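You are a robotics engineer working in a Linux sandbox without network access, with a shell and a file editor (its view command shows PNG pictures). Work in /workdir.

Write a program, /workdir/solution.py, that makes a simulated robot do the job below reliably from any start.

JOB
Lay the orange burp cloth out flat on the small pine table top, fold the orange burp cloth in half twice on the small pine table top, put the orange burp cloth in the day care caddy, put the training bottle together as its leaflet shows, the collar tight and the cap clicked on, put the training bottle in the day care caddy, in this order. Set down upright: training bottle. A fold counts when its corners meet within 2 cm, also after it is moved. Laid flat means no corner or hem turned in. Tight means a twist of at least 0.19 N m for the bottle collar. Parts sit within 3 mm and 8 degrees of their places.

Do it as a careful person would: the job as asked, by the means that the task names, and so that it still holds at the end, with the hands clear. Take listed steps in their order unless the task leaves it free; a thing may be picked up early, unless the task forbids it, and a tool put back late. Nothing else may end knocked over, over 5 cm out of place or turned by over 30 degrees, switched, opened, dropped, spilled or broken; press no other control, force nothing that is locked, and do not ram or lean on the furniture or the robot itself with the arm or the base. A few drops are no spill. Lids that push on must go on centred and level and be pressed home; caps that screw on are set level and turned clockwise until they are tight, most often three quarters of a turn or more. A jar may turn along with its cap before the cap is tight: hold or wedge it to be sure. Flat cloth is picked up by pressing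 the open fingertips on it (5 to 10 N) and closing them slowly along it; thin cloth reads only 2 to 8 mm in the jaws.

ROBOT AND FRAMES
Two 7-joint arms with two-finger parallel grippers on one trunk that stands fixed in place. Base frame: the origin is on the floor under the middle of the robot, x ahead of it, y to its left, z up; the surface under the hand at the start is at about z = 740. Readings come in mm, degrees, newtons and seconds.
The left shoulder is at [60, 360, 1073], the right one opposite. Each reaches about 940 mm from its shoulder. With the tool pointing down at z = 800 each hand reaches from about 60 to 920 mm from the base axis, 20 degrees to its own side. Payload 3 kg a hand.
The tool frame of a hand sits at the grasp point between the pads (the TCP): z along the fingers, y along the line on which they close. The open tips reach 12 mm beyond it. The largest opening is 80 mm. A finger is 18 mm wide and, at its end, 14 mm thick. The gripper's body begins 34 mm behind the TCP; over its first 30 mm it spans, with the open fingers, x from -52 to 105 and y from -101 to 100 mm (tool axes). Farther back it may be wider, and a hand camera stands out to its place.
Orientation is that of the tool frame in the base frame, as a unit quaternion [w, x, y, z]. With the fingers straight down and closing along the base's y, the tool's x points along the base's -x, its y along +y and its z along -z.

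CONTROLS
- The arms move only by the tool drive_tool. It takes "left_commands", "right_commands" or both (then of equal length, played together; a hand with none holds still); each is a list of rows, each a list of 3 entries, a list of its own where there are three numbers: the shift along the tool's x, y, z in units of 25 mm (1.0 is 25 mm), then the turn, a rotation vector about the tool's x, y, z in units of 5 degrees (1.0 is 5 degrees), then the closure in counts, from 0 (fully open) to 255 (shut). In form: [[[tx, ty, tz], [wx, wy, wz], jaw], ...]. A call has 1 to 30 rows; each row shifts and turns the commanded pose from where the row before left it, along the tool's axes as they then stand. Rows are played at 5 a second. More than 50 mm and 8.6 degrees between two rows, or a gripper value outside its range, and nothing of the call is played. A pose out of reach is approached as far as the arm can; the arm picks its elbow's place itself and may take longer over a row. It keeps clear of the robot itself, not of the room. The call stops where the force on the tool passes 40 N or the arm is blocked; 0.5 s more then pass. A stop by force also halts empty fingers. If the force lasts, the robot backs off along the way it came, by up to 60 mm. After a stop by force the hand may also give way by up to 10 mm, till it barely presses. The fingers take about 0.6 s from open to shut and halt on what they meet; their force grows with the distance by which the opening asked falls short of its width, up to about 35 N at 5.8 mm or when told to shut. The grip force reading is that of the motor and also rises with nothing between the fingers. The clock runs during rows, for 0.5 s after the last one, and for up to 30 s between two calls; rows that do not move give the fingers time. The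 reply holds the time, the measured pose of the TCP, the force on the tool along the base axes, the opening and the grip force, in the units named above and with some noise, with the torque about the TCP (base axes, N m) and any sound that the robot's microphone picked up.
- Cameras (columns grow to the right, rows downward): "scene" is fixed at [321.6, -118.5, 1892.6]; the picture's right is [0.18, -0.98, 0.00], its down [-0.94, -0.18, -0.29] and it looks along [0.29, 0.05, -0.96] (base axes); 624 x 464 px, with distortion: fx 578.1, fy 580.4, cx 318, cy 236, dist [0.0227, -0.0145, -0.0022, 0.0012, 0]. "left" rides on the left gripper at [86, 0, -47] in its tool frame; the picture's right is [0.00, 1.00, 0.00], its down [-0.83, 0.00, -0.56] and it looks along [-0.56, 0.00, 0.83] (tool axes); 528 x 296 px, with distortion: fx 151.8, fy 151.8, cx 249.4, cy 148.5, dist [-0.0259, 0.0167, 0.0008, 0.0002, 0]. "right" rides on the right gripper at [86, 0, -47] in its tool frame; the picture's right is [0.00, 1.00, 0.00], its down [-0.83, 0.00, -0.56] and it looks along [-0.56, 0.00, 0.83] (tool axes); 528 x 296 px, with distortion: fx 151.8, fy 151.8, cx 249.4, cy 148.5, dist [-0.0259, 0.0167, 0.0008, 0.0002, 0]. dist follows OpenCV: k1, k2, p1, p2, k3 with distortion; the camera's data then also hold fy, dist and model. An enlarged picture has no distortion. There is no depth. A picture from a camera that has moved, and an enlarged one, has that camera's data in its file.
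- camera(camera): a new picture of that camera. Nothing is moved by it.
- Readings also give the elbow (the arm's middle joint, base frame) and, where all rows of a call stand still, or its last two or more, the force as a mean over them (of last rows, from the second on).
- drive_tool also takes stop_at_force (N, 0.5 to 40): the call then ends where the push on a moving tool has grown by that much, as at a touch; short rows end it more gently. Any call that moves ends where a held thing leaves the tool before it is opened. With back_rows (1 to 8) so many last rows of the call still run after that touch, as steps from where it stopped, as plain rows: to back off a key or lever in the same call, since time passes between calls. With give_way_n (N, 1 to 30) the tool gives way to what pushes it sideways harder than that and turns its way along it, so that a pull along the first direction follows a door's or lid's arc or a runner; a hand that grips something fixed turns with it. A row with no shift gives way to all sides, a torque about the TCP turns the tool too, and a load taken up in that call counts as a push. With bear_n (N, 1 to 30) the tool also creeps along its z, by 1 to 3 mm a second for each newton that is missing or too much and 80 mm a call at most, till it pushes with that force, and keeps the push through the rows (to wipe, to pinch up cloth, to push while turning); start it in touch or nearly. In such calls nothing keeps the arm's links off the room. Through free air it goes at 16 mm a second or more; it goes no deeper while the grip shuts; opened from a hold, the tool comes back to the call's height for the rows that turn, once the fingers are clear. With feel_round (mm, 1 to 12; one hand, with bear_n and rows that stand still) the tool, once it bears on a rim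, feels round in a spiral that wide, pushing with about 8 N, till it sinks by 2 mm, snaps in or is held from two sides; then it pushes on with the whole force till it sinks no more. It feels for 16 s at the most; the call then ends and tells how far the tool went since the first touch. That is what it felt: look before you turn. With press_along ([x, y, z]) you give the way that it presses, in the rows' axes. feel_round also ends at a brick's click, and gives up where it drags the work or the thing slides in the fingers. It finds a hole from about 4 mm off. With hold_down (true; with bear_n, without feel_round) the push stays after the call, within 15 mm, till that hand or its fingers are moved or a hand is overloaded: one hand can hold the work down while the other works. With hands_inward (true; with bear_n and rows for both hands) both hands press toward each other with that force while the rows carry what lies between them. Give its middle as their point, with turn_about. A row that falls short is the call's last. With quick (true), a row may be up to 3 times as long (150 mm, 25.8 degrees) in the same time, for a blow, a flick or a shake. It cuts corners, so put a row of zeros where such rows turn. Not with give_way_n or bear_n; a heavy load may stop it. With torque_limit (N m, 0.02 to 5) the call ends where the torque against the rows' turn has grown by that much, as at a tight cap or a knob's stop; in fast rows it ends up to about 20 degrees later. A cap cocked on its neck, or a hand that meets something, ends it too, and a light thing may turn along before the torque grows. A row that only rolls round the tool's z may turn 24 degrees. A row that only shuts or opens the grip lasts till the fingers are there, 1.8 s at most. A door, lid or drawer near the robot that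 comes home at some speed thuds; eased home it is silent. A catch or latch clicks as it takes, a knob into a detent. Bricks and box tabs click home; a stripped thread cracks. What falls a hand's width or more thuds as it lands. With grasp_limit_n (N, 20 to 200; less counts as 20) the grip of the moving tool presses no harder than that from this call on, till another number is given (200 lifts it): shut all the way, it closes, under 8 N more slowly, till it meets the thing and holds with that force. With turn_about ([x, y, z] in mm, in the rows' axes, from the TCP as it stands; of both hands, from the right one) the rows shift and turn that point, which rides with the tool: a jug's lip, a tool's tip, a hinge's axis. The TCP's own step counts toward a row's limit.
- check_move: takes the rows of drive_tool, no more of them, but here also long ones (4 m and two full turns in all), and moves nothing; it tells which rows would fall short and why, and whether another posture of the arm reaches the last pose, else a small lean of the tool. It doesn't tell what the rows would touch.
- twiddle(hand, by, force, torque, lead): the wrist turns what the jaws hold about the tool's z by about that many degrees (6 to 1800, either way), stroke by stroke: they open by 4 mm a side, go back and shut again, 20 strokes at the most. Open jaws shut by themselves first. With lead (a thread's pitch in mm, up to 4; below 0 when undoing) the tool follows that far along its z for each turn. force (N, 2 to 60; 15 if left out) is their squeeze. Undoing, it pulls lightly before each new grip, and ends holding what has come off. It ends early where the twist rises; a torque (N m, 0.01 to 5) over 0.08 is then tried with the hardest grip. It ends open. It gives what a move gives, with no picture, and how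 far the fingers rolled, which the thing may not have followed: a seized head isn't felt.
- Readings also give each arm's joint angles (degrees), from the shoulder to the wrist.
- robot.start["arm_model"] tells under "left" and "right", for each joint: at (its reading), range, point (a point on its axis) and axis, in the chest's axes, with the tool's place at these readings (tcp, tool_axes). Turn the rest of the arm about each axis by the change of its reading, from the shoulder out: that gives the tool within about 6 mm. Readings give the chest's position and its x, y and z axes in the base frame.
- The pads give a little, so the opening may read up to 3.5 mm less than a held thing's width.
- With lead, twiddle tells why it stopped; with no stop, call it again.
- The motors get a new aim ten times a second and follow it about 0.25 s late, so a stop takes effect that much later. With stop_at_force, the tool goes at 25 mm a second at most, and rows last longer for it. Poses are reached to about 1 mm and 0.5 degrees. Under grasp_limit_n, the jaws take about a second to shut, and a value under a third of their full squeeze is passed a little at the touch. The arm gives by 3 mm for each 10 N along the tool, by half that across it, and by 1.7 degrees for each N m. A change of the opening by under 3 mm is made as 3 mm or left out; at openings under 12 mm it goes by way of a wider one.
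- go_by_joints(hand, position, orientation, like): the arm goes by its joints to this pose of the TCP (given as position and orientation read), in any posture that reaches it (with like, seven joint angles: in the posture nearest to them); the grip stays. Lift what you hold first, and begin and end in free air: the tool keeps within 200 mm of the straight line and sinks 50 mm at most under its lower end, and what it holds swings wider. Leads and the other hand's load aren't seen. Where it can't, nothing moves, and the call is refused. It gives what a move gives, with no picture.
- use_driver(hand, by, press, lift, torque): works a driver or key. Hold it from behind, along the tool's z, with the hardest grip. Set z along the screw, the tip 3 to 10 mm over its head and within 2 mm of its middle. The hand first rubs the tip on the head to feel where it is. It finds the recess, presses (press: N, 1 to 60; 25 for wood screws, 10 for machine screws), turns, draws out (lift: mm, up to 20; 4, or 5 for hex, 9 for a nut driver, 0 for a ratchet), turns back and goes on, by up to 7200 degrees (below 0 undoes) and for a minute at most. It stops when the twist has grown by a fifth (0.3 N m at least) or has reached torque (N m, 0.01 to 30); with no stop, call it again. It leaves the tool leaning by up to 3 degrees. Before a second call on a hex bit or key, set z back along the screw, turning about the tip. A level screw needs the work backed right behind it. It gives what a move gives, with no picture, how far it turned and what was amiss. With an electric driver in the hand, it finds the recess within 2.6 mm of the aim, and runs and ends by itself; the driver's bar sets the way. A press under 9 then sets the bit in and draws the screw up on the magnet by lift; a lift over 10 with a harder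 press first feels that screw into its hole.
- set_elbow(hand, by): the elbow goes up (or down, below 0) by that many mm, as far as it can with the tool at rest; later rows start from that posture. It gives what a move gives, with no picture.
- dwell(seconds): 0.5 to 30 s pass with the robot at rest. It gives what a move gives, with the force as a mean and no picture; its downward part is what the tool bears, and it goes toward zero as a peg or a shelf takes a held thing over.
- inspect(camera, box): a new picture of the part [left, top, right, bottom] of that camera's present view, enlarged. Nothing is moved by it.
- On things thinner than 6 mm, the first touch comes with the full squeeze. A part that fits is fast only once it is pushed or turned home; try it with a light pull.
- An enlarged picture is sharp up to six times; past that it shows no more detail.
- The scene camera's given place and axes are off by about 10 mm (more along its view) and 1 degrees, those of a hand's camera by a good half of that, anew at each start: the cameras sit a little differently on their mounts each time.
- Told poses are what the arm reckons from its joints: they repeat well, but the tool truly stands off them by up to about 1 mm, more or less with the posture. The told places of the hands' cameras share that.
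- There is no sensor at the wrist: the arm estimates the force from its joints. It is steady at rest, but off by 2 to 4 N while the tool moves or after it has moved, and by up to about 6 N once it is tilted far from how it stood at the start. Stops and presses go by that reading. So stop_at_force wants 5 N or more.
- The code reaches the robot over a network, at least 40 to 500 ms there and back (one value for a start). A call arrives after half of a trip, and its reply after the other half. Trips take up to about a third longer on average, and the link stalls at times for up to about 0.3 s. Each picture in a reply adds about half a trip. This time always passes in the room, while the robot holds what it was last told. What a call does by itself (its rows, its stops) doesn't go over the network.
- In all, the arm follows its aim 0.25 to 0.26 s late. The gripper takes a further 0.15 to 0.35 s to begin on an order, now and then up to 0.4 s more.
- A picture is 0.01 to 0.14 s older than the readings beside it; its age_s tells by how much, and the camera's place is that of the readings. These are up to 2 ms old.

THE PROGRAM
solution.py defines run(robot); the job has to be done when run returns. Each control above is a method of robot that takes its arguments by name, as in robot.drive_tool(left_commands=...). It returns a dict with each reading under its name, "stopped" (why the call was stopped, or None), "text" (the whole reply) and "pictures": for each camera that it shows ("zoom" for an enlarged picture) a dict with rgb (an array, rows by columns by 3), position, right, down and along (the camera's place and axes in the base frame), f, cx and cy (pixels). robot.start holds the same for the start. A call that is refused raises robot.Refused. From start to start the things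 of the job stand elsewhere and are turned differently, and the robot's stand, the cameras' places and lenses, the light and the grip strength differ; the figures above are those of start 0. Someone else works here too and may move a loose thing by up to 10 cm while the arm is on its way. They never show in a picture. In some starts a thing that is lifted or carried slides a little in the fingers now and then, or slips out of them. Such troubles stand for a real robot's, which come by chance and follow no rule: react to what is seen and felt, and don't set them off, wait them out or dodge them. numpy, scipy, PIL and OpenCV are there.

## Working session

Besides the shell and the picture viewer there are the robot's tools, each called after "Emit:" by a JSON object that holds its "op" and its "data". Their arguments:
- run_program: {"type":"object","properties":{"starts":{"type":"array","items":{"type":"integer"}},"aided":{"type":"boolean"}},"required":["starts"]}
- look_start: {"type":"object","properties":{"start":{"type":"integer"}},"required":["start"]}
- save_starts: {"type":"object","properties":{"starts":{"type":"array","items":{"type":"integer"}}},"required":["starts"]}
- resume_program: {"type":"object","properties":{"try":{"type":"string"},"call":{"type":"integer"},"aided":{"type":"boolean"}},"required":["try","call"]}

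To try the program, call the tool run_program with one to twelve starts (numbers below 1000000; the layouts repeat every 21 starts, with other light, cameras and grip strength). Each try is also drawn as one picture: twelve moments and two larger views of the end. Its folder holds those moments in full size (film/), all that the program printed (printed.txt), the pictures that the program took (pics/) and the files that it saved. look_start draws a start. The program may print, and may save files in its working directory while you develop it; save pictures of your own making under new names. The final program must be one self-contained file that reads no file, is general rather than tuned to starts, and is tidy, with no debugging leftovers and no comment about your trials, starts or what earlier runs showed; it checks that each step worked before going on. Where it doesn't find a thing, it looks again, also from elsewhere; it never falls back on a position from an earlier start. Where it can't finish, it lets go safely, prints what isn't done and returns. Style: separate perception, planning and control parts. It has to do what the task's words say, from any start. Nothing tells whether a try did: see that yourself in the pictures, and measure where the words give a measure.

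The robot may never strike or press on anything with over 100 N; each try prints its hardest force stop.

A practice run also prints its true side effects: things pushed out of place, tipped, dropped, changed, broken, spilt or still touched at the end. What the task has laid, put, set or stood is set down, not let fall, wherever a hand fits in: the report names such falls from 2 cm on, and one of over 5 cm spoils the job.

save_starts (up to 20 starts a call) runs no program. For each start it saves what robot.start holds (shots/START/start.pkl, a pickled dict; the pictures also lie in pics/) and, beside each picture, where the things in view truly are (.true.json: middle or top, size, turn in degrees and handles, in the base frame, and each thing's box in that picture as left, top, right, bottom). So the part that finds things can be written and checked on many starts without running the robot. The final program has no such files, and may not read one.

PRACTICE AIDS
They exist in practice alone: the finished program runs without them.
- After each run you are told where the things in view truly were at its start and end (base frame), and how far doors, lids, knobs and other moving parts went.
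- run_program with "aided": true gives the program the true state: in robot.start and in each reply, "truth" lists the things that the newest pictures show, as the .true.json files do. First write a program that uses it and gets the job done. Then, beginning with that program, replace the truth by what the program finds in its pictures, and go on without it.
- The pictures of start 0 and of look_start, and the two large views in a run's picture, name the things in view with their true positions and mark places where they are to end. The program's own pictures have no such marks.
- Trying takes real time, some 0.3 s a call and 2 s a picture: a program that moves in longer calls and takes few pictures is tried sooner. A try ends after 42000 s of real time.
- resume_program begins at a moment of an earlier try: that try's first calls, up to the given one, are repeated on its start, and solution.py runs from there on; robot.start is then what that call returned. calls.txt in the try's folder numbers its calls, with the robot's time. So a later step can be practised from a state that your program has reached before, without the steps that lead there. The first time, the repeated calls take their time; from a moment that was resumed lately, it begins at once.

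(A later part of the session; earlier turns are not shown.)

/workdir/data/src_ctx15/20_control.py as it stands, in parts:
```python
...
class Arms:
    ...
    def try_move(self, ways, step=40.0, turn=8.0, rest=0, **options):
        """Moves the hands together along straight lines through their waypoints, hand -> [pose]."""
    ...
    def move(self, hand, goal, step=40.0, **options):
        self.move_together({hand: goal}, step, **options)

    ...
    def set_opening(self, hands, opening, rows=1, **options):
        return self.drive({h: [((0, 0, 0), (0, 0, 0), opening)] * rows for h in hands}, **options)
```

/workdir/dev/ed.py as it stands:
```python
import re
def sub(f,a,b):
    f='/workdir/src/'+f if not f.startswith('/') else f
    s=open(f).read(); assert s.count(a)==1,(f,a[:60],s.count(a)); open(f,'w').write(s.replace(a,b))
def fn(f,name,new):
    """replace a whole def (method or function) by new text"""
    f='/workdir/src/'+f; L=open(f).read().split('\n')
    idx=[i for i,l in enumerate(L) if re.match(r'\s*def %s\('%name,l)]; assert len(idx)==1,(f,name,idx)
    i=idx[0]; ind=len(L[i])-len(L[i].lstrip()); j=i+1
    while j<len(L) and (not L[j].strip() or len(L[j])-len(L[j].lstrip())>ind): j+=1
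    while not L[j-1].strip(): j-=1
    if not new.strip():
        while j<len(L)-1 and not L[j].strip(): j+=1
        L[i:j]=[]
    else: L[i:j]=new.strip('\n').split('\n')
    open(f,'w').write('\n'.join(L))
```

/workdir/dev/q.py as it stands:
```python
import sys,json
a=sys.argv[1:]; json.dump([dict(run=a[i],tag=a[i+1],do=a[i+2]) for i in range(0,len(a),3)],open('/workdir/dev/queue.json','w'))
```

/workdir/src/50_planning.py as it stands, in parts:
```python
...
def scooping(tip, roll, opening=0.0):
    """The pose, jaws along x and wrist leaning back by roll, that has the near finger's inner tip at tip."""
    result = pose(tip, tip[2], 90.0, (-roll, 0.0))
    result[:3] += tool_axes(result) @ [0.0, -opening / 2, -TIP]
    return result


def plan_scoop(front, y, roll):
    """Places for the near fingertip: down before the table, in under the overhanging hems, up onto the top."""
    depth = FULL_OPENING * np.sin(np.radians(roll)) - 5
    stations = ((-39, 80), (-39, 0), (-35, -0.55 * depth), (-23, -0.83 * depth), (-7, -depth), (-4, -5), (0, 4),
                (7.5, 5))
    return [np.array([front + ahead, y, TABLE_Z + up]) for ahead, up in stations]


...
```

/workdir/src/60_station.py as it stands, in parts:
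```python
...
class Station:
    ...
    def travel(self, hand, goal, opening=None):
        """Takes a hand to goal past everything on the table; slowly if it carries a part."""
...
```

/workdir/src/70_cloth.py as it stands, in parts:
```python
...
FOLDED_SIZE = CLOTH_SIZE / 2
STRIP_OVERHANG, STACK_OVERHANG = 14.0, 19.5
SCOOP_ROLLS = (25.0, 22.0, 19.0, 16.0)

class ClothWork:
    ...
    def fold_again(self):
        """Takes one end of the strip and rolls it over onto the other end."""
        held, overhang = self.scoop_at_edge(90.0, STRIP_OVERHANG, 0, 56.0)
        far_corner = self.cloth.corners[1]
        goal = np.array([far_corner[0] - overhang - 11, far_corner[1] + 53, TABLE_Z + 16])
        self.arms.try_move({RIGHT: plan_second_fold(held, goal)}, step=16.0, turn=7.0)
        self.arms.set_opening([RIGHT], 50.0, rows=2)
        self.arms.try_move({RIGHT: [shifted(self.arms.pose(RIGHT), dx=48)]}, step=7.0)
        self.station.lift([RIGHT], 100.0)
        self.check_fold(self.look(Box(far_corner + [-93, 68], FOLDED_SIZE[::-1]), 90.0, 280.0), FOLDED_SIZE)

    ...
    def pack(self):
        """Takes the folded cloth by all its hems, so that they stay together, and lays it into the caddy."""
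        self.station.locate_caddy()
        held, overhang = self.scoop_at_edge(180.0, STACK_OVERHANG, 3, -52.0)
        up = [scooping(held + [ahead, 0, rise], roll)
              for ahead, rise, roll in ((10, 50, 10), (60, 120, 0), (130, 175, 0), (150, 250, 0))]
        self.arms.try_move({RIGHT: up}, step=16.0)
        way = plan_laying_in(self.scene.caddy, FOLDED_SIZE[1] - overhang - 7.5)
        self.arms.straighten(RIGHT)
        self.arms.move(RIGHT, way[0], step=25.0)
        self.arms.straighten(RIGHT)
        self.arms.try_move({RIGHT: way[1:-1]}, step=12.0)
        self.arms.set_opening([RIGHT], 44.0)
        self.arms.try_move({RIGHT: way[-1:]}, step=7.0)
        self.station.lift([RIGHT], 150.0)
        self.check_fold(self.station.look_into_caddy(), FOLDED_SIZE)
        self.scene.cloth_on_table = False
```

Emit:
{"op": "resume_program", "data": {"try": "142_start272", "call": 139, "aided": true}}

```text
start 272: the program ran to its end; ended at 381 s after 61 calls; force stops 0; side effects: none; picture: runs/149_start272/film.png
truly, at the start (base frame, mm): orange burp cloth middle [495.0, -150.0, 751.0], its own corners [[394.0, -243.0, 741.0], [629.0, -320.0, 744.0], [597.0, -52.0, 741.0], [361.0, 22.0, 742.0]], 61% lying open; small pine table top top [660.0, -133.0, 740.0], turned 90.0 degrees; day caddy top [520.0, -445.0, 744.0], turned -90.0 degrees; training bottle middle [531.0, 114.0, 789.0], turned 40.0 degrees; name band middle [636.0, 301.0, 749.0], turned -3.0 degrees; handle ring middle [411.0, 173.0, 757.0], turned 125.0 degrees; air vent middle [464.0, 328.0, 751.0], turned 31.0 degrees; bottle nipple middle [535.0, 222.0, 758.0], turned 61.0 degrees; bottle collar middle [640.0, 193.0, 752.0], turned 113.0 degrees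; travel cap middle [796.0, 252.0, 761.0], turned 17.0 degrees; chocolate chip blondie middle [560.0, 432.0, 754.0], turned -93.0 degrees; day care caddy middle [520.0, -445.0, 770.0], turned -90.0 degrees; lemon bar middle [450.0, 432.0, 754.0], turned -89.0 degrees; bottle leaflet middle [848.0, -187.0, 873.0], turned -99.0 degrees; small baking sheet middle [505.0, 470.0, 746.0], turned -90.0 degrees; raspberry bar middle [560.0, 507.0, 754.0], turned -91.0 degrees
truly, at the end (base frame, mm): orange burp cloth middle [567.0, -81.0, 743.0], its own corners [[657.0, -148.0, 742.0], [660.0, -142.0, 741.0], [657.0, -138.0, 744.0], [660.0, -143.0, 744.0]], 26% lying open; small pine table top top [660.0, -133.0, 740.0], turned 90.0 degrees; day caddy top [520.0, -445.0, 744.0], turned -90.0 degrees; training bottle middle [735.0, 181.0, 789.0], turned 43.0 degrees; name band middle [636.0, 301.0, 749.0], turned -3.0 degrees; handle ring middle [411.0, 173.0, 757.0], turned 125.0 degrees; air vent middle [464.0, 328.0, 751.0], turned 31.0 degrees; bottle nipple middle [535.0, 222.0, 758.0], turned 61.0 degrees; bottle collar middle [640.0, 193.0, 752.0], turned 113.0 degrees; travel cap middle [796.0, 252.0, 761.0], turned 17.0 degrees; lemon bar middle [450.0, 432.0, 754.0], turned -89.0 degrees; bottle leaflet middle [848.0, -187.0, 873.0], turned -99.0 degrees; fudge brownie middle [450.0, 507.0, 754.0], turned -87.0 degrees; small baking sheet middle [505.0, 470.0, 746.0], turned -90.0 degrees; chocolate chip blondie middle [560.0, 432.0, 754.0], turned -93.0 degrees; raspberry bar middle [560.0, 507.0, 754.0], turned -91.0 degrees
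truly, parts that move: brown pizza box inner wall turns from 90 (shut) to 0 (open) degrees: -0 at the start, -0 to -0 on the way, -0 at the end
```

Emit:
{"op": "resume_program", "data": {"try": "142_start272", "call": 139, "aided": true}}

```text
start 272: the program ran to its end; ended at 377 s after 61 calls; force stops 0; side effects: none; picture: runs/150_start272/film.png
truly, at the start (base frame, mm): orange burp cloth middle [495.0, -150.0, 751.0], its own corners [[394.0, -243.0, 741.0], [629.0, -320.0, 744.0], [597.0, -52.0, 741.0], [361.0, 22.0, 742.0]], 61% lying open; small pine table top top [660.0, -133.0, 740.0], turned 90.0 degrees; day caddy top [520.0, -445.0, 744.0], turned -90.0 degrees; training bottle middle [531.0, 114.0, 789.0], turned 40.0 degrees; name band middle [636.0, 301.0, 749.0], turned -3.0 degrees; handle ring middle [411.0, 173.0, 757.0], turned 125.0 degrees; air vent middle [464.0, 328.0, 751.0], turned 31.0 degrees; bottle nipple middle [535.0, 222.0, 758.0], turned 61.0 degrees; bottle collar middle [640.0, 193.0, 752.0], turned 113.0 degrees; travel cap middle [796.0, 252.0, 761.0], turned 17.0 degrees; chocolate chip blondie middle [560.0, 432.0, 754.0], turned -93.0 degrees; day care caddy middle [520.0, -445.0, 770.0], turned -90.0 degrees; lemon bar middle [450.0, 432.0, 754.0], turned -89.0 degrees; bottle leaflet middle [848.0, -187.0, 873.0], turned -99.0 degrees; small baking sheet middle [505.0, 470.0, 746.0], turned -90.0 degrees; raspberry bar middle [560.0, 507.0, 754.0], turned -91.0 degrees
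truly, at the end (base frame, mm): orange burp cloth middle [573.0, -80.0, 743.0], its own corners [[654.0, -147.0, 741.0], [658.0, -141.0, 741.0], [666.0, -138.0, 745.0], [672.0, -143.0, 744.0]], 27% lying open; small pine table top top [660.0, -133.0, 740.0], turned 90.0 degrees; day caddy top [520.0, -445.0, 744.0], turned -90.0 degrees; training bottle middle [735.0, 181.0, 789.0], turned 43.0 degrees; name band middle [636.0, 301.0, 749.0], turned -3.0 degrees; handle ring middle [411.0, 173.0, 757.0], turned 125.0 degrees; air vent middle [464.0, 328.0, 751.0], turned 31.0 degrees; bottle nipple middle [535.0, 222.0, 758.0], turned 61.0 degrees; bottle collar middle [640.0, 193.0, 752.0], turned 113.0 degrees; travel cap middle [796.0, 252.0, 761.0], turned 17.0 degrees; bottle leaflet middle [848.0, -187.0, 873.0], turned -99.0 degrees; lemon bar middle [450.0, 432.0, 754.0], turned -89.0 degrees; fudge brownie middle [450.0, 507.0, 754.0], turned -87.0 degrees; small baking sheet middle [505.0, 470.0, 746.0], turned -90.0 degrees; chocolate chip blondie middle [560.0, 432.0, 754.0], turned -93.0 degrees; raspberry bar middle [560.0, 507.0, 754.0], turned -91.0 degrees
truly, parts that move: brown pizza box inner wall turns from 90 (shut) to 0 (open) degrees: -0 at the start, -0 to -0 on the way, -0 at the end
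```

Emit:
{"op": "resume_program", "data": {"try": "142_start273", "call": 176, "aided": true}}

```text
start 273: the program ran to its end; ended at 366 s after 79 calls; force stops 0; side effects: none; picture: runs/151_start273/film.png
truly, at the start (base frame, mm): orange burp cloth middle [529.0, -68.0, 751.0], its own corners [[441.0, -174.0, 741.0], [679.0, -225.0, 745.0], [620.0, 39.0, 741.0], [379.0, 89.0, 742.0]], 60% lying open; small pine table top top [710.0, -82.0, 740.0], turned 90.0 degrees; day caddy top [570.0, -395.0, 744.0], turned -90.0 degrees; training bottle middle [588.0, 118.0, 789.0], turned 34.0 degrees; name band middle [740.0, 122.0, 749.0], turned 53.0 degrees; handle ring middle [458.0, 172.0, 757.0], turned 69.0 degrees; air vent middle [418.0, 339.0, 751.0], turned -42.0 degrees; bottle nipple middle [567.0, 296.0, 758.0], turned 58.0 degrees; bottle collar middle [659.0, 233.0, 752.0], turned 110.0 degrees; travel cap middle [829.0, 279.0, 761.0], turned -152.0 degrees; lemon bar middle [500.0, 483.0, 754.0], turned -89.0 degrees; chocolate chip blondie middle [610.0, 483.0, 754.0], turned -93.0 degrees; small baking sheet middle [555.0, 520.0, 746.0], turned -90.0 degrees; day care caddy middle [570.0, -395.0, 770.0], turned -90.0 degrees; fudge brownie middle [500.0, 558.0, 754.0], turned -87.0 degrees; raspberry bar middle [610.0, 558.0, 754.0], turned -91.0 degrees
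truly, at the end (base frame, mm): orange burp cloth middle [617.0, -110.0, 743.0], its own corners [[708.0, -174.0, 742.0], [707.0, -170.0, 741.0], [708.0, -167.0, 744.0], [711.0, -176.0, 742.0]], 27% lying open; small pine table top top [710.0, -82.0, 740.0], turned 90.0 degrees; day caddy top [570.0, -395.0, 744.0], turned -90.0 degrees; training bottle middle [657.0, 340.0, 789.0], turned 37.0 degrees; name band middle [740.0, 122.0, 749.0], turned 53.0 degrees; handle ring middle [454.0, 209.0, 757.0], turned 74.0 degrees; air vent middle [418.0, 339.0, 751.0], turned -42.0 degrees; bottle nipple middle [567.0, 296.0, 758.0], turned 58.0 degrees; bottle collar middle [659.0, 233.0, 752.0], turned 110.0 degrees; travel cap middle [829.0, 279.0, 761.0], turned -152.0 degrees; bottle leaflet middle [922.0, -21.0, 873.0], turned -92.0 degrees; lemon bar middle [500.0, 483.0, 754.0], turned -89.0 degrees; fudge brownie middle [500.0, 558.0, 754.0], turned -87.0 degrees; day care caddy middle [570.0, -395.0, 770.0], turned -90.0 degrees; small baking sheet middle [555.0, 520.0, 746.0], turned -90.0 degrees; chocolate chip blondie middle [610.0, 483.0, 754.0], turned -93.0 degrees
```

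Emit:
{"op": "resume_program", "data": {"try": "142_start273", "call": 176, "aided": true}}

```text
start 273: the program ran to its end; ended at 340 s after 60 calls; force stops 0; side effects: none; picture: runs/152_start273/film.png
truly, at the start (base frame, mm): orange burp cloth middle [529.0, -68.0, 751.0], its own corners [[441.0, -174.0, 741.0], [679.0, -225.0, 745.0], [620.0, 39.0, 741.0], [379.0, 89.0, 742.0]], 60% lying open; small pine table top top [710.0, -82.0, 740.0], turned 90.0 degrees; day caddy top [570.0, -395.0, 744.0], turned -90.0 degrees; training bottle middle [588.0, 118.0, 789.0], turned 34.0 degrees; name band middle [740.0, 122.0, 749.0], turned 53.0 degrees; handle ring middle [458.0, 172.0, 757.0], turned 69.0 degrees; air vent middle [418.0, 339.0, 751.0], turned -42.0 degrees; bottle nipple middle [567.0, 296.0, 758.0], turned 58.0 degrees; bottle collar middle [659.0, 233.0, 752.0], turned 110.0 degrees; travel cap middle [829.0, 279.0, 761.0], turned -152.0 degrees; lemon bar middle [500.0, 483.0, 754.0], turned -89.0 degrees; chocolate chip blondie middle [610.0, 483.0, 754.0], turned -93.0 degrees; small baking sheet middle [555.0, 520.0, 746.0], turned -90.0 degrees; day care caddy middle [570.0, -395.0, 770.0], turned -90.0 degrees; fudge brownie middle [500.0, 558.0, 754.0], turned -87.0 degrees; raspberry bar middle [610.0, 558.0, 754.0], turned -91.0 degrees
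truly, at the end (base frame, mm): orange burp cloth middle [623.0, -112.0, 743.0], its own corners [[707.0, -178.0, 742.0], [707.0, -173.0, 741.0], [715.0, -172.0, 745.0], [721.0, -178.0, 742.0]], 28% lying open; small pine table top top [710.0, -82.0, 740.0], turned 90.0 degrees; day caddy top [570.0, -395.0, 744.0], turned -90.0 degrees; training bottle middle [657.0, 340.0, 789.0], turned 37.0 degrees; name band middle [740.0, 122.0, 749.0], turned 53.0 degrees; handle ring middle [454.0, 209.0, 757.0], turned 74.0 degrees; air vent middle [418.0, 339.0, 751.0], turned -42.0 degrees; bottle nipple middle [567.0, 296.0, 758.0], turned 58.0 degrees; bottle collar middle [659.0, 233.0, 752.0], turned 110.0 degrees; travel cap middle [829.0, 279.0, 761.0], turned -152.0 degrees; bottle leaflet middle [922.0, -21.0, 873.0], turned -92.0 degrees; lemon bar middle [500.0, 483.0, 754.0], turned -89.0 degrees; fudge brownie middle [500.0, 558.0, 754.0], turned -87.0 degrees; day care caddy middle [570.0, -395.0, 770.0], turned -90.0 degrees; small baking sheet middle [555.0, 520.0, 746.0], turned -90.0 degrees; chocolate chip blondie middle [610.0, 483.0, 754.0], turned -93.0 degrees
```

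```bash
cd /workdir; python dev/fs.py 149 15
```

```text
149 272 | oh 16.8 len 392/372 in[11,13] w3.2g16 w2.3g12 =>  -2,  7   2,  2 G10
150 272 | oh 12.3 len 389/375 in[10,11] w2.3g40 w2.3g40 =>  10,  6  16,  1 G18
151 273 | oh 18.2 len 388/372 in[12,15] w2.2g27 w2.2g27 =>   0,  5   4, -4 G9
152 273 | oh 11.7 len 387/375 in[10,10] w2.2g27 w2.2g26 =>   8,  4  14, -2 G14
```

```bash
cd /workdir/dev; python - <<'EOF'
from ed import *
sub('70_cloth.py','STRIP_OVERHANG, STACK_OVERHANG = 14.0, 19.5\n','STRIP_OVERHANG, STACK_OVERHANG = 18.5, 19.5\n')
sub('70_cloth.py','self.arms.set_opening([RIGHT], 44.0)','self.arms.set_opening([RIGHT], 16.0)')
EOF
cd ..; python dev/q.py 142_start263 fold2 "pic();a.set_opening([RIGHT],30.);pic();h=a.pose(RIGHT);a.try_move({RIGHT:[shifted(h,dx=-6),shifted(h,dx=-12,dz=15),shifted(h,dx=-12,dz=85)]},step=10.);pic(box=(100,40,430,226));c.look(Box(np.array([330.,-50]),FOLDED_SIZE[::-1]),90.,280.);pic(box=(150,40,400,180));t=c.scoop_at_edge(0.,19.5,3,-52.);pic()" 142_start252 fold2 "pic();a.set_opening([RIGHT],16.);pic();h=a.pose(RIGHT);a.try_move({RIGHT:[pose([h[0]-20,h[1]],770,h[3])]},step=7.);pic();a.try_move({RIGHT:[pose([h[0]-40,h[1]],770,h[3])]},step=7.);pic();st.lift([RIGHT],150.);st.look_into_caddy();pic(box=(150,40,400,180))"; : > dev/results.txt
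```

```text
(no output)
```

Emit:
{"op": "resume_program", "data": {"try": "142_start263", "call": 287, "aided": true}}

```text
start 263: the program ran to its end; ended at 480 s after 42 calls; force stops 0; side effects: burp cloth is still touched; picture: runs/153_start263/film.png
truly, at the start (base frame, mm): orange burp cloth middle [462.0, -102.0, 751.0], its own corners [[378.0, -211.0, 741.0], [620.0, -252.0, 746.0], [548.0, 9.0, 741.0], [304.0, 48.0, 742.0]], 61% lying open; small pine table top top [610.0, -83.0, 740.0], turned 90.0 degrees; day caddy top [470.0, -395.0, 744.0], turned -90.0 degrees; training bottle middle [324.0, 375.0, 789.0], turned -84.0 degrees; name band middle [615.0, 84.0, 749.0], turned -51.0 degrees; handle ring middle [320.0, 224.0, 757.0], turned 69.0 degrees; air vent middle [414.0, 267.0, 751.0], turned 94.0 degrees; bottle nipple middle [486.0, 169.0, 758.0], turned -80.0 degrees; bottle collar middle [491.0, 271.0, 752.0], turned 68.0 degrees; travel cap middle [630.0, 255.0, 761.0], turned -152.0 degrees; bottle leaflet middle [813.0, -129.0, 873.0], turned -88.0 degrees; day care caddy middle [470.0, -395.0, 770.0], turned -90.0 degrees; chocolate chip blondie middle [510.0, 483.0, 754.0], turned -93.0 degrees
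truly, at the end (base frame, mm): orange burp cloth middle [310.0, -57.0, 743.0], its own corners [[229.0, 6.0, 738.0], [241.0, 11.0, 740.0], [282.0, -1.0, 745.0], [287.0, 3.0, 747.0]], 23% lying open; small pine table top top [610.0, -83.0, 740.0], turned 90.0 degrees; day caddy top [470.0, -395.0, 744.0], turned -90.0 degrees; training bottle middle [324.0, 375.0, 789.0], turned -84.0 degrees; name band middle [736.0, 237.0, 749.0], turned -143.0 degrees; handle ring middle [320.0, 224.0, 757.0], turned 69.0 degrees; air vent middle [414.0, 267.0, 751.0], turned 94.0 degrees; bottle nipple middle [486.0, 169.0, 758.0], turned -80.0 degrees; bottle collar middle [491.0, 271.0, 752.0], turned 68.0 degrees; travel cap middle [630.0, 255.0, 761.0], turned -152.0 degrees; lemon bar middle [400.0, 483.0, 754.0], turned -89.0 degrees; chocolate chip blondie middle [510.0, 483.0, 754.0], turned -93.0 degrees; small baking sheet middle [455.0, 520.0, 746.0], turned -90.0 degrees; fudge brownie middle [400.0, 558.0, 754.0], turned -87.0 degrees; raspberry bar middle [510.0, 558.0, 754.0], turned -91.0 degrees; day care caddy middle [470.0, -395.0, 770.0], turned -90.0 degrees
```

Emit:
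{"op": "resume_program", "data": {"try": "142_start252", "call": 326, "aided": true}}

```text
start 252: the program ran to its end; ended at 502 s after 16 calls; force stops 0; side effects: none; picture: runs/154_start252/film.png
truly, at the start (base frame, mm): orange burp cloth middle [529.0, -68.0, 751.0], its own corners [[441.0, -174.0, 741.0], [679.0, -225.0, 745.0], [620.0, 39.0, 741.0], [379.0, 89.0, 742.0]], 60% lying open; small pine table top top [710.0, -82.0, 740.0], turned 90.0 degrees; day caddy top [570.0, -395.0, 744.0], turned -90.0 degrees; training bottle middle [588.0, 118.0, 789.0], turned 34.0 degrees; name band middle [740.0, 122.0, 749.0], turned 53.0 degrees; handle ring middle [458.0, 172.0, 757.0], turned 69.0 degrees; air vent middle [418.0, 339.0, 751.0], turned -42.0 degrees; bottle nipple middle [567.0, 296.0, 758.0], turned 58.0 degrees; bottle collar middle [659.0, 233.0, 752.0], turned 110.0 degrees; travel cap middle [829.0, 279.0, 761.0], turned -152.0 degrees; day care caddy middle [570.0, -395.0, 770.0], turned -90.0 degrees; chocolate chip blondie middle [610.0, 483.0, 754.0], turned -93.0 degrees; lemon bar middle [500.0, 483.0, 754.0], turned -89.0 degrees; small baking sheet middle [555.0, 520.0, 746.0], turned -90.0 degrees
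truly, at the end (base frame, mm): orange burp cloth middle [578.0, -393.0, 746.0], its own corners [[480.0, -335.0, 746.0], [480.0, -335.0, 745.0], [496.0, -333.0, 749.0], [487.0, -332.0, 749.0]], 27% lying open; small pine table top top [710.0, -82.0, 740.0], turned 90.0 degrees; day caddy top [570.0, -395.0, 744.0], turned -90.0 degrees; training bottle middle [656.0, 341.0, 789.0], turned 37.0 degrees; name band middle [740.0, 122.0, 749.0], turned 53.0 degrees; handle ring middle [456.0, 212.0, 757.0], turned 74.0 degrees; air vent middle [418.0, 339.0, 751.0], turned -42.0 degrees; bottle nipple middle [567.0, 296.0, 758.0], turned 58.0 degrees; bottle collar middle [659.0, 233.0, 752.0], turned 110.0 degrees; travel cap middle [829.0, 279.0, 761.0], turned -152.0 degrees; day care caddy middle [570.0, -395.0, 770.0], turned -90.0 degrees; lemon bar middle [500.0, 483.0, 754.0], turned -89.0 degrees; fudge brownie middle [500.0, 558.0, 754.0], turned -87.0 degrees; small baking sheet middle [555.0, 520.0, 746.0], turned -90.0 degrees; chocolate chip blondie middle [610.0, 483.0, 754.0], turned -93.0 degrees; raspberry bar middle [610.0, 558.0, 754.0], turned -91.0 degrees
```

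```bash
cd /workdir; cat dev/results.txt
```

```text
153 1 [253.4 -46.  757.9] 2.40 6.90 TRUE [[251,1,760],[248,1,768],[287,-5,748],[282,1,753]] top 773 0.23 gaps [9, 9, 44]
153 2 [253.2 -46.1 758.7] 30.40 0.10 TRUE [[230,2,767],[218,0,756],[287,-5,751],[284,0,754]] top 768 0.25 gaps [16, 7, 69]
153 3 [240.8 -46.9 841.3] 30.40 0.00 TRUE [[235,7,714],[238,6,710],[287,-5,752],[284,0,755]] top 758 0.25 gaps [5, 7, 66]
153 4 [330.8  12.1 944.3] 79.80 0.00 TRUE [[234,7,714],[237,6,711],[287,-5,752],[284,0,755]] top 758 0.25 gaps [4, 7, 66]
153 5 [255.2 -45.7 759. ] 5.60 17.40 TRUE [[229,6,738],[241,11,740],[282,-1,745],[287,3,747]] top 756 0.23 gaps [13, 7, 59]
154 1 [ 533.2 -381.3  772.6] 3.10 42.90 TRUE [[527,-334,791],[522,-336,791],[551,-341,784],[551,-338,786]] top 791 0.22 gaps [5, 4, 30]
154 2 [ 533.4 -381.9  773.5] 16.20 0.00 TRUE [[531,-335,792],[522,-337,792],[543,-338,786],[542,-337,791]] top 792 0.23 gaps [9, 5, 22]
154 3 [ 511.2 -380.3  766.4] 16.20 0.10 TRUE [[495,-335,774],[495,-336,773],[504,-334,768],[499,-333,773]] top 775 0.25 gaps [1, 7, 11]
154 4 [ 494.5 -382.7  770.1] 16.20 0.00 TRUE [[480,-335,746],[480,-335,745],[496,-333,749],[487,-332,749]] top 761 0.27 gaps [1, 9, 17]
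154 5 [ 618.4 -335.8  964.3] 79.80 0.00 TRUE [[480,-335,746],[480,-335,745],[496,-333,749],[487,-332,749]] top 761 0.27 gaps [1, 9, 17]
```

View /workdir/view/263.png

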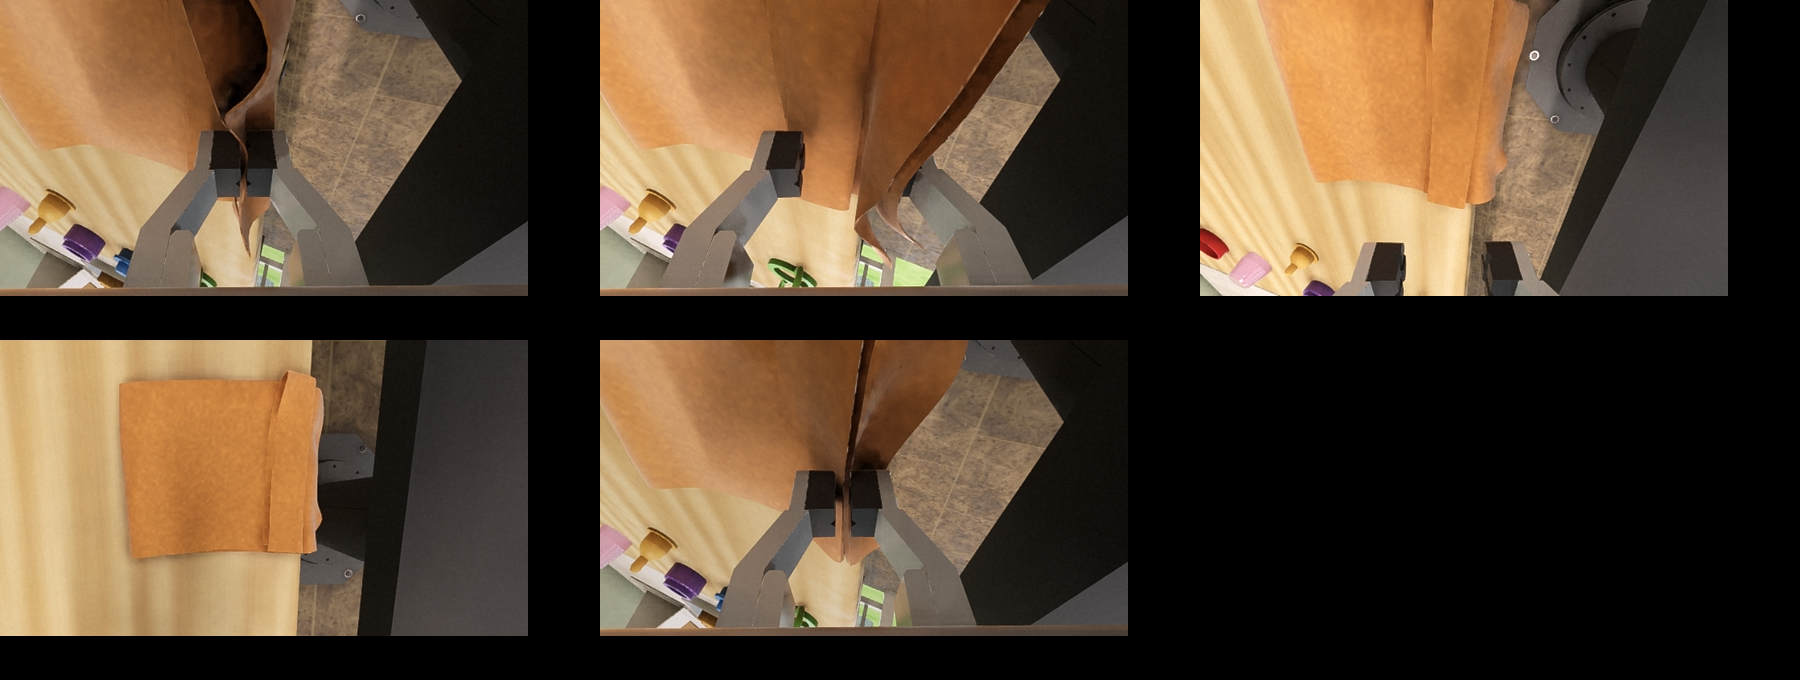

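```bash
cd /workdir; grep -E " scoop " runs/142_start263/steps.log; cat > dev/x1.py <<'EOF'
def slow(st,a,pic,K,x,y,roll):
    tips=K.plan_scoop(x,y,roll); way=[K.scooping(t,roll,80.) for t in tips]
    st.travel('right',way[0],80.); a.move('right',way[1],step=20.)
    a.try_move({'right':way[2:5]},step=7.,stop_at_force=12.); pic(box=(200,90,460,270))
    for w in [(way[4]+way[5])/2,*way[5:]]:
        a.try_move({'right':[w]},step=7.,stop_at_force=12.); pic(box=(200,90,460,270))
EOF
python dev/q.py 142_start263 fold2 "import x1;x1.slow(st,a,pic,K,249.8,-46.4,19.)"; : > dev/results.txt
```

```text
238 scoop 250.16 -73.06 -> [257.7 -73.1 745. ]
287 scoop 249.88 -46.51 -> [257.4 -46.5 745. ]
```

Emit:
{"op": "resume_program", "data": {"try": "142_start263", "call": 277, "aided": true}}

```text
start 263: the program ran to its end; ended at 432 s after 14 calls; force stops 0; side effects: burp cloth is still touched; picture: runs/155_start263/film.png
truly, at the start (base frame, mm): orange burp cloth middle [462.0, -102.0, 751.0], its own corners [[378.0, -211.0, 741.0], [620.0, -252.0, 746.0], [548.0, 9.0, 741.0], [304.0, 48.0, 742.0]], 61% lying open; small pine table top top [610.0, -83.0, 740.0], turned 90.0 degrees; day caddy top [470.0, -395.0, 744.0], turned -90.0 degrees; training bottle middle [324.0, 375.0, 789.0], turned -84.0 degrees; name band middle [615.0, 84.0, 749.0], turned -51.0 degrees; handle ring middle [320.0, 224.0, 757.0], turned 69.0 degrees; air vent middle [414.0, 267.0, 751.0], turned 94.0 degrees; bottle nipple middle [486.0, 169.0, 758.0], turned -80.0 degrees; bottle collar middle [491.0, 271.0, 752.0], turned 68.0 degrees; travel cap middle [630.0, 255.0, 761.0], turned -152.0 degrees; bottle leaflet middle [813.0, -129.0, 873.0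], turned -88.0 degrees; day care caddy middle [470.0, -395.0, 770.0], turned -90.0 degrees; chocolate chip blondie middle [510.0, 483.0, 754.0], turned -93.0 degrees
truly, at the end (base frame, mm): orange burp cloth middle [327.0, -58.0, 745.0], its own corners [[259.0, 3.0, 780.0], [242.0, -1.0, 770.0], [263.0, -6.0, 777.0], [261.0, 0.0, 779.0]], 24% lying open; small pine table top top [610.0, -83.0, 740.0], turned 90.0 degrees; day caddy top [470.0, -395.0, 744.0], turned -90.0 degrees; training bottle middle [324.0, 375.0, 789.0], turned -84.0 degrees; name band middle [736.0, 237.0, 749.0], turned -143.0 degrees; handle ring middle [320.0, 224.0, 757.0], turned 69.0 degrees; air vent middle [414.0, 267.0, 751.0], turned 94.0 degrees; bottle nipple middle [486.0, 169.0, 758.0], turned -80.0 degrees; bottle collar middle [491.0, 271.0, 752.0], turned 68.0 degrees; travel cap middle [630.0, 255.0, 761.0], turned -152.0 degrees; lemon bar middle [400.0, 483.0, 754.0], turned -89.0 degrees; chocolate chip blondie middle [510.0, 483.0, 754.0], turned -93.0 degrees; small baking sheet middle [455.0, 520.0, 746.0], turned -90.0 degrees; fudge brownie middle [400.0, 558.0, 754.0], turned -87.0 degrees; day care caddy middle [470.0, -395.0, 770.0], turned -90.0 degrees; raspberry bar middle [510.0, 558.0, 754.0], turned -91.0 degrees
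```

```bash
cd /workdir; cat dev/results.txt
```

```text
155 1 [277.1 -46.7 742.9] 80.10 0.10 TRUE [[231,6,736],[231,5,732],[240,-4,743],[236,4,742]] top 756 0.26 gaps [4, 9, 17]
155 2 [277.8 -46.  752. ] 80.10 0.00 TRUE [[231,6,746],[230,3,738],[241,-4,750],[237,4,749]] top 756 0.26 gaps [9, 9, 18]
155 3 [279.4 -46.9 759.1] 80.10 0.10 TRUE [[232,5,752],[230,0,742],[242,-4,754],[238,3,753]] top 760 0.26 gaps [11, 8, 17]
155 4 [283.7 -45.9 768.9] 80.10 0.00 TRUE [[240,4,765],[234,1,757],[248,-5,765],[244,2,765]] top 769 0.25 gaps [10, 8, 17]
155 5 [291.1 -46.9 768.6] 80.10 0.00 TRUE [[258,3,780],[242,-1,770],[263,-6,777],[260,0,779]] top 780 0.24 gaps [19, 7, 23]
```

View /workdir/view/263.png

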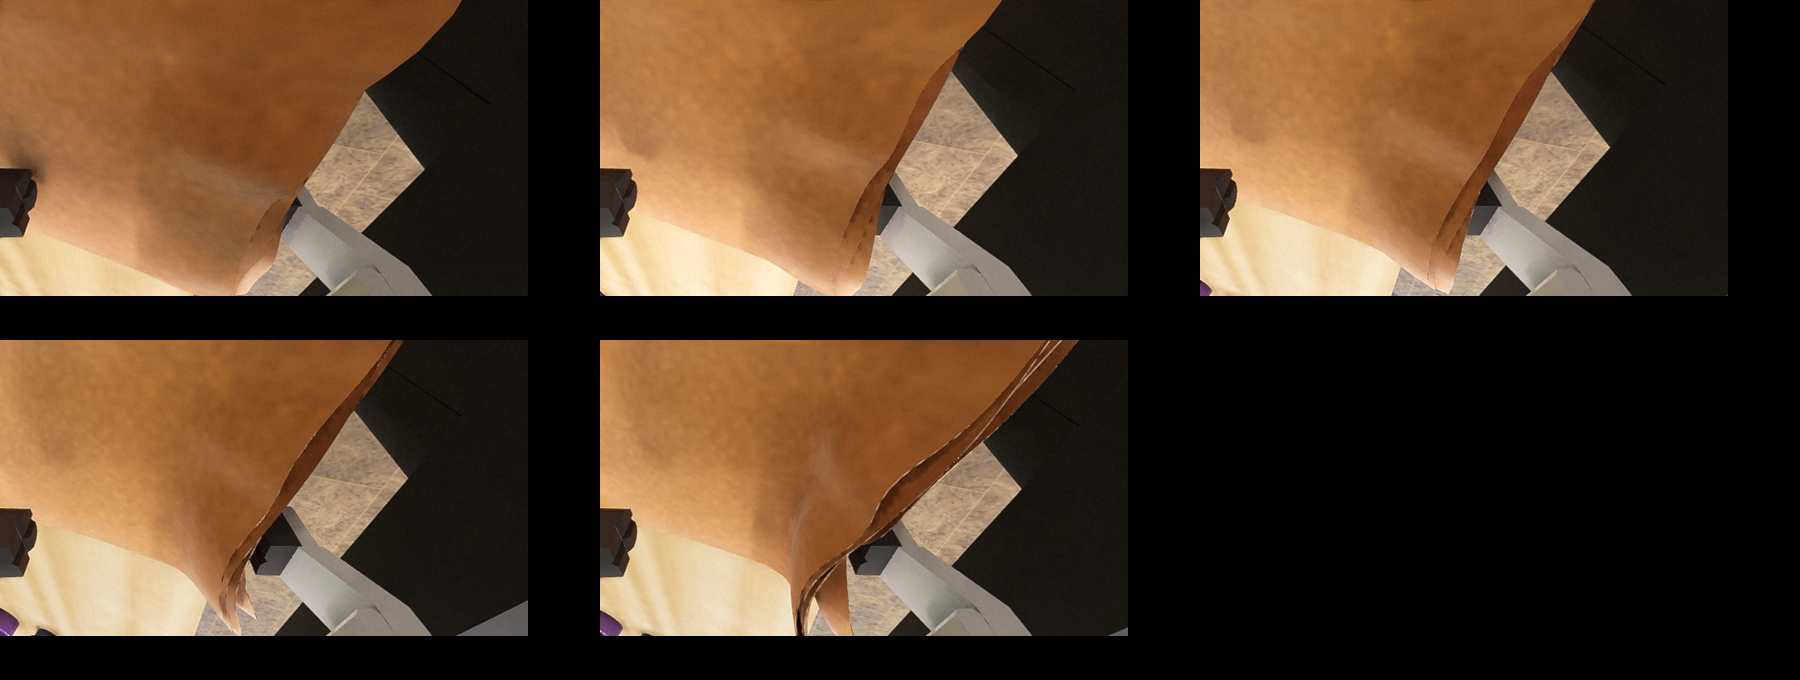

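```bash
cd /workdir/dev; python - <<'EOF'
from ed import *
sub('50_planning.py','''    stations = ((-39, 80), (-39, 0), (-35, -0.55 * depth), (-23, -0.83 * depth), (-7, -depth), (-4, -5), (0, 4),
                (7.5, 5))
''','''    stations = ((-39, 80), (-39, 0), (-35, -0.55 * depth), (-23, -0.83 * depth), (-7, -depth), (-4, -5), (0, 4), (2, 5))
''')
sub('70_cloth.py','far_corner[0] - overhang - 11, far_corner[1] + 53,','far_corner[0] - overhang - 6, far_corner[1] + 51,')
sub('70_cloth.py','FOLDED_SIZE[1] - overhang - 7.5)','FOLDED_SIZE[1] - overhang - 2)')
EOF
cd ..; awk 'length>120' src/*.py; dev/use.sh whole
```

```text
(no output)
```

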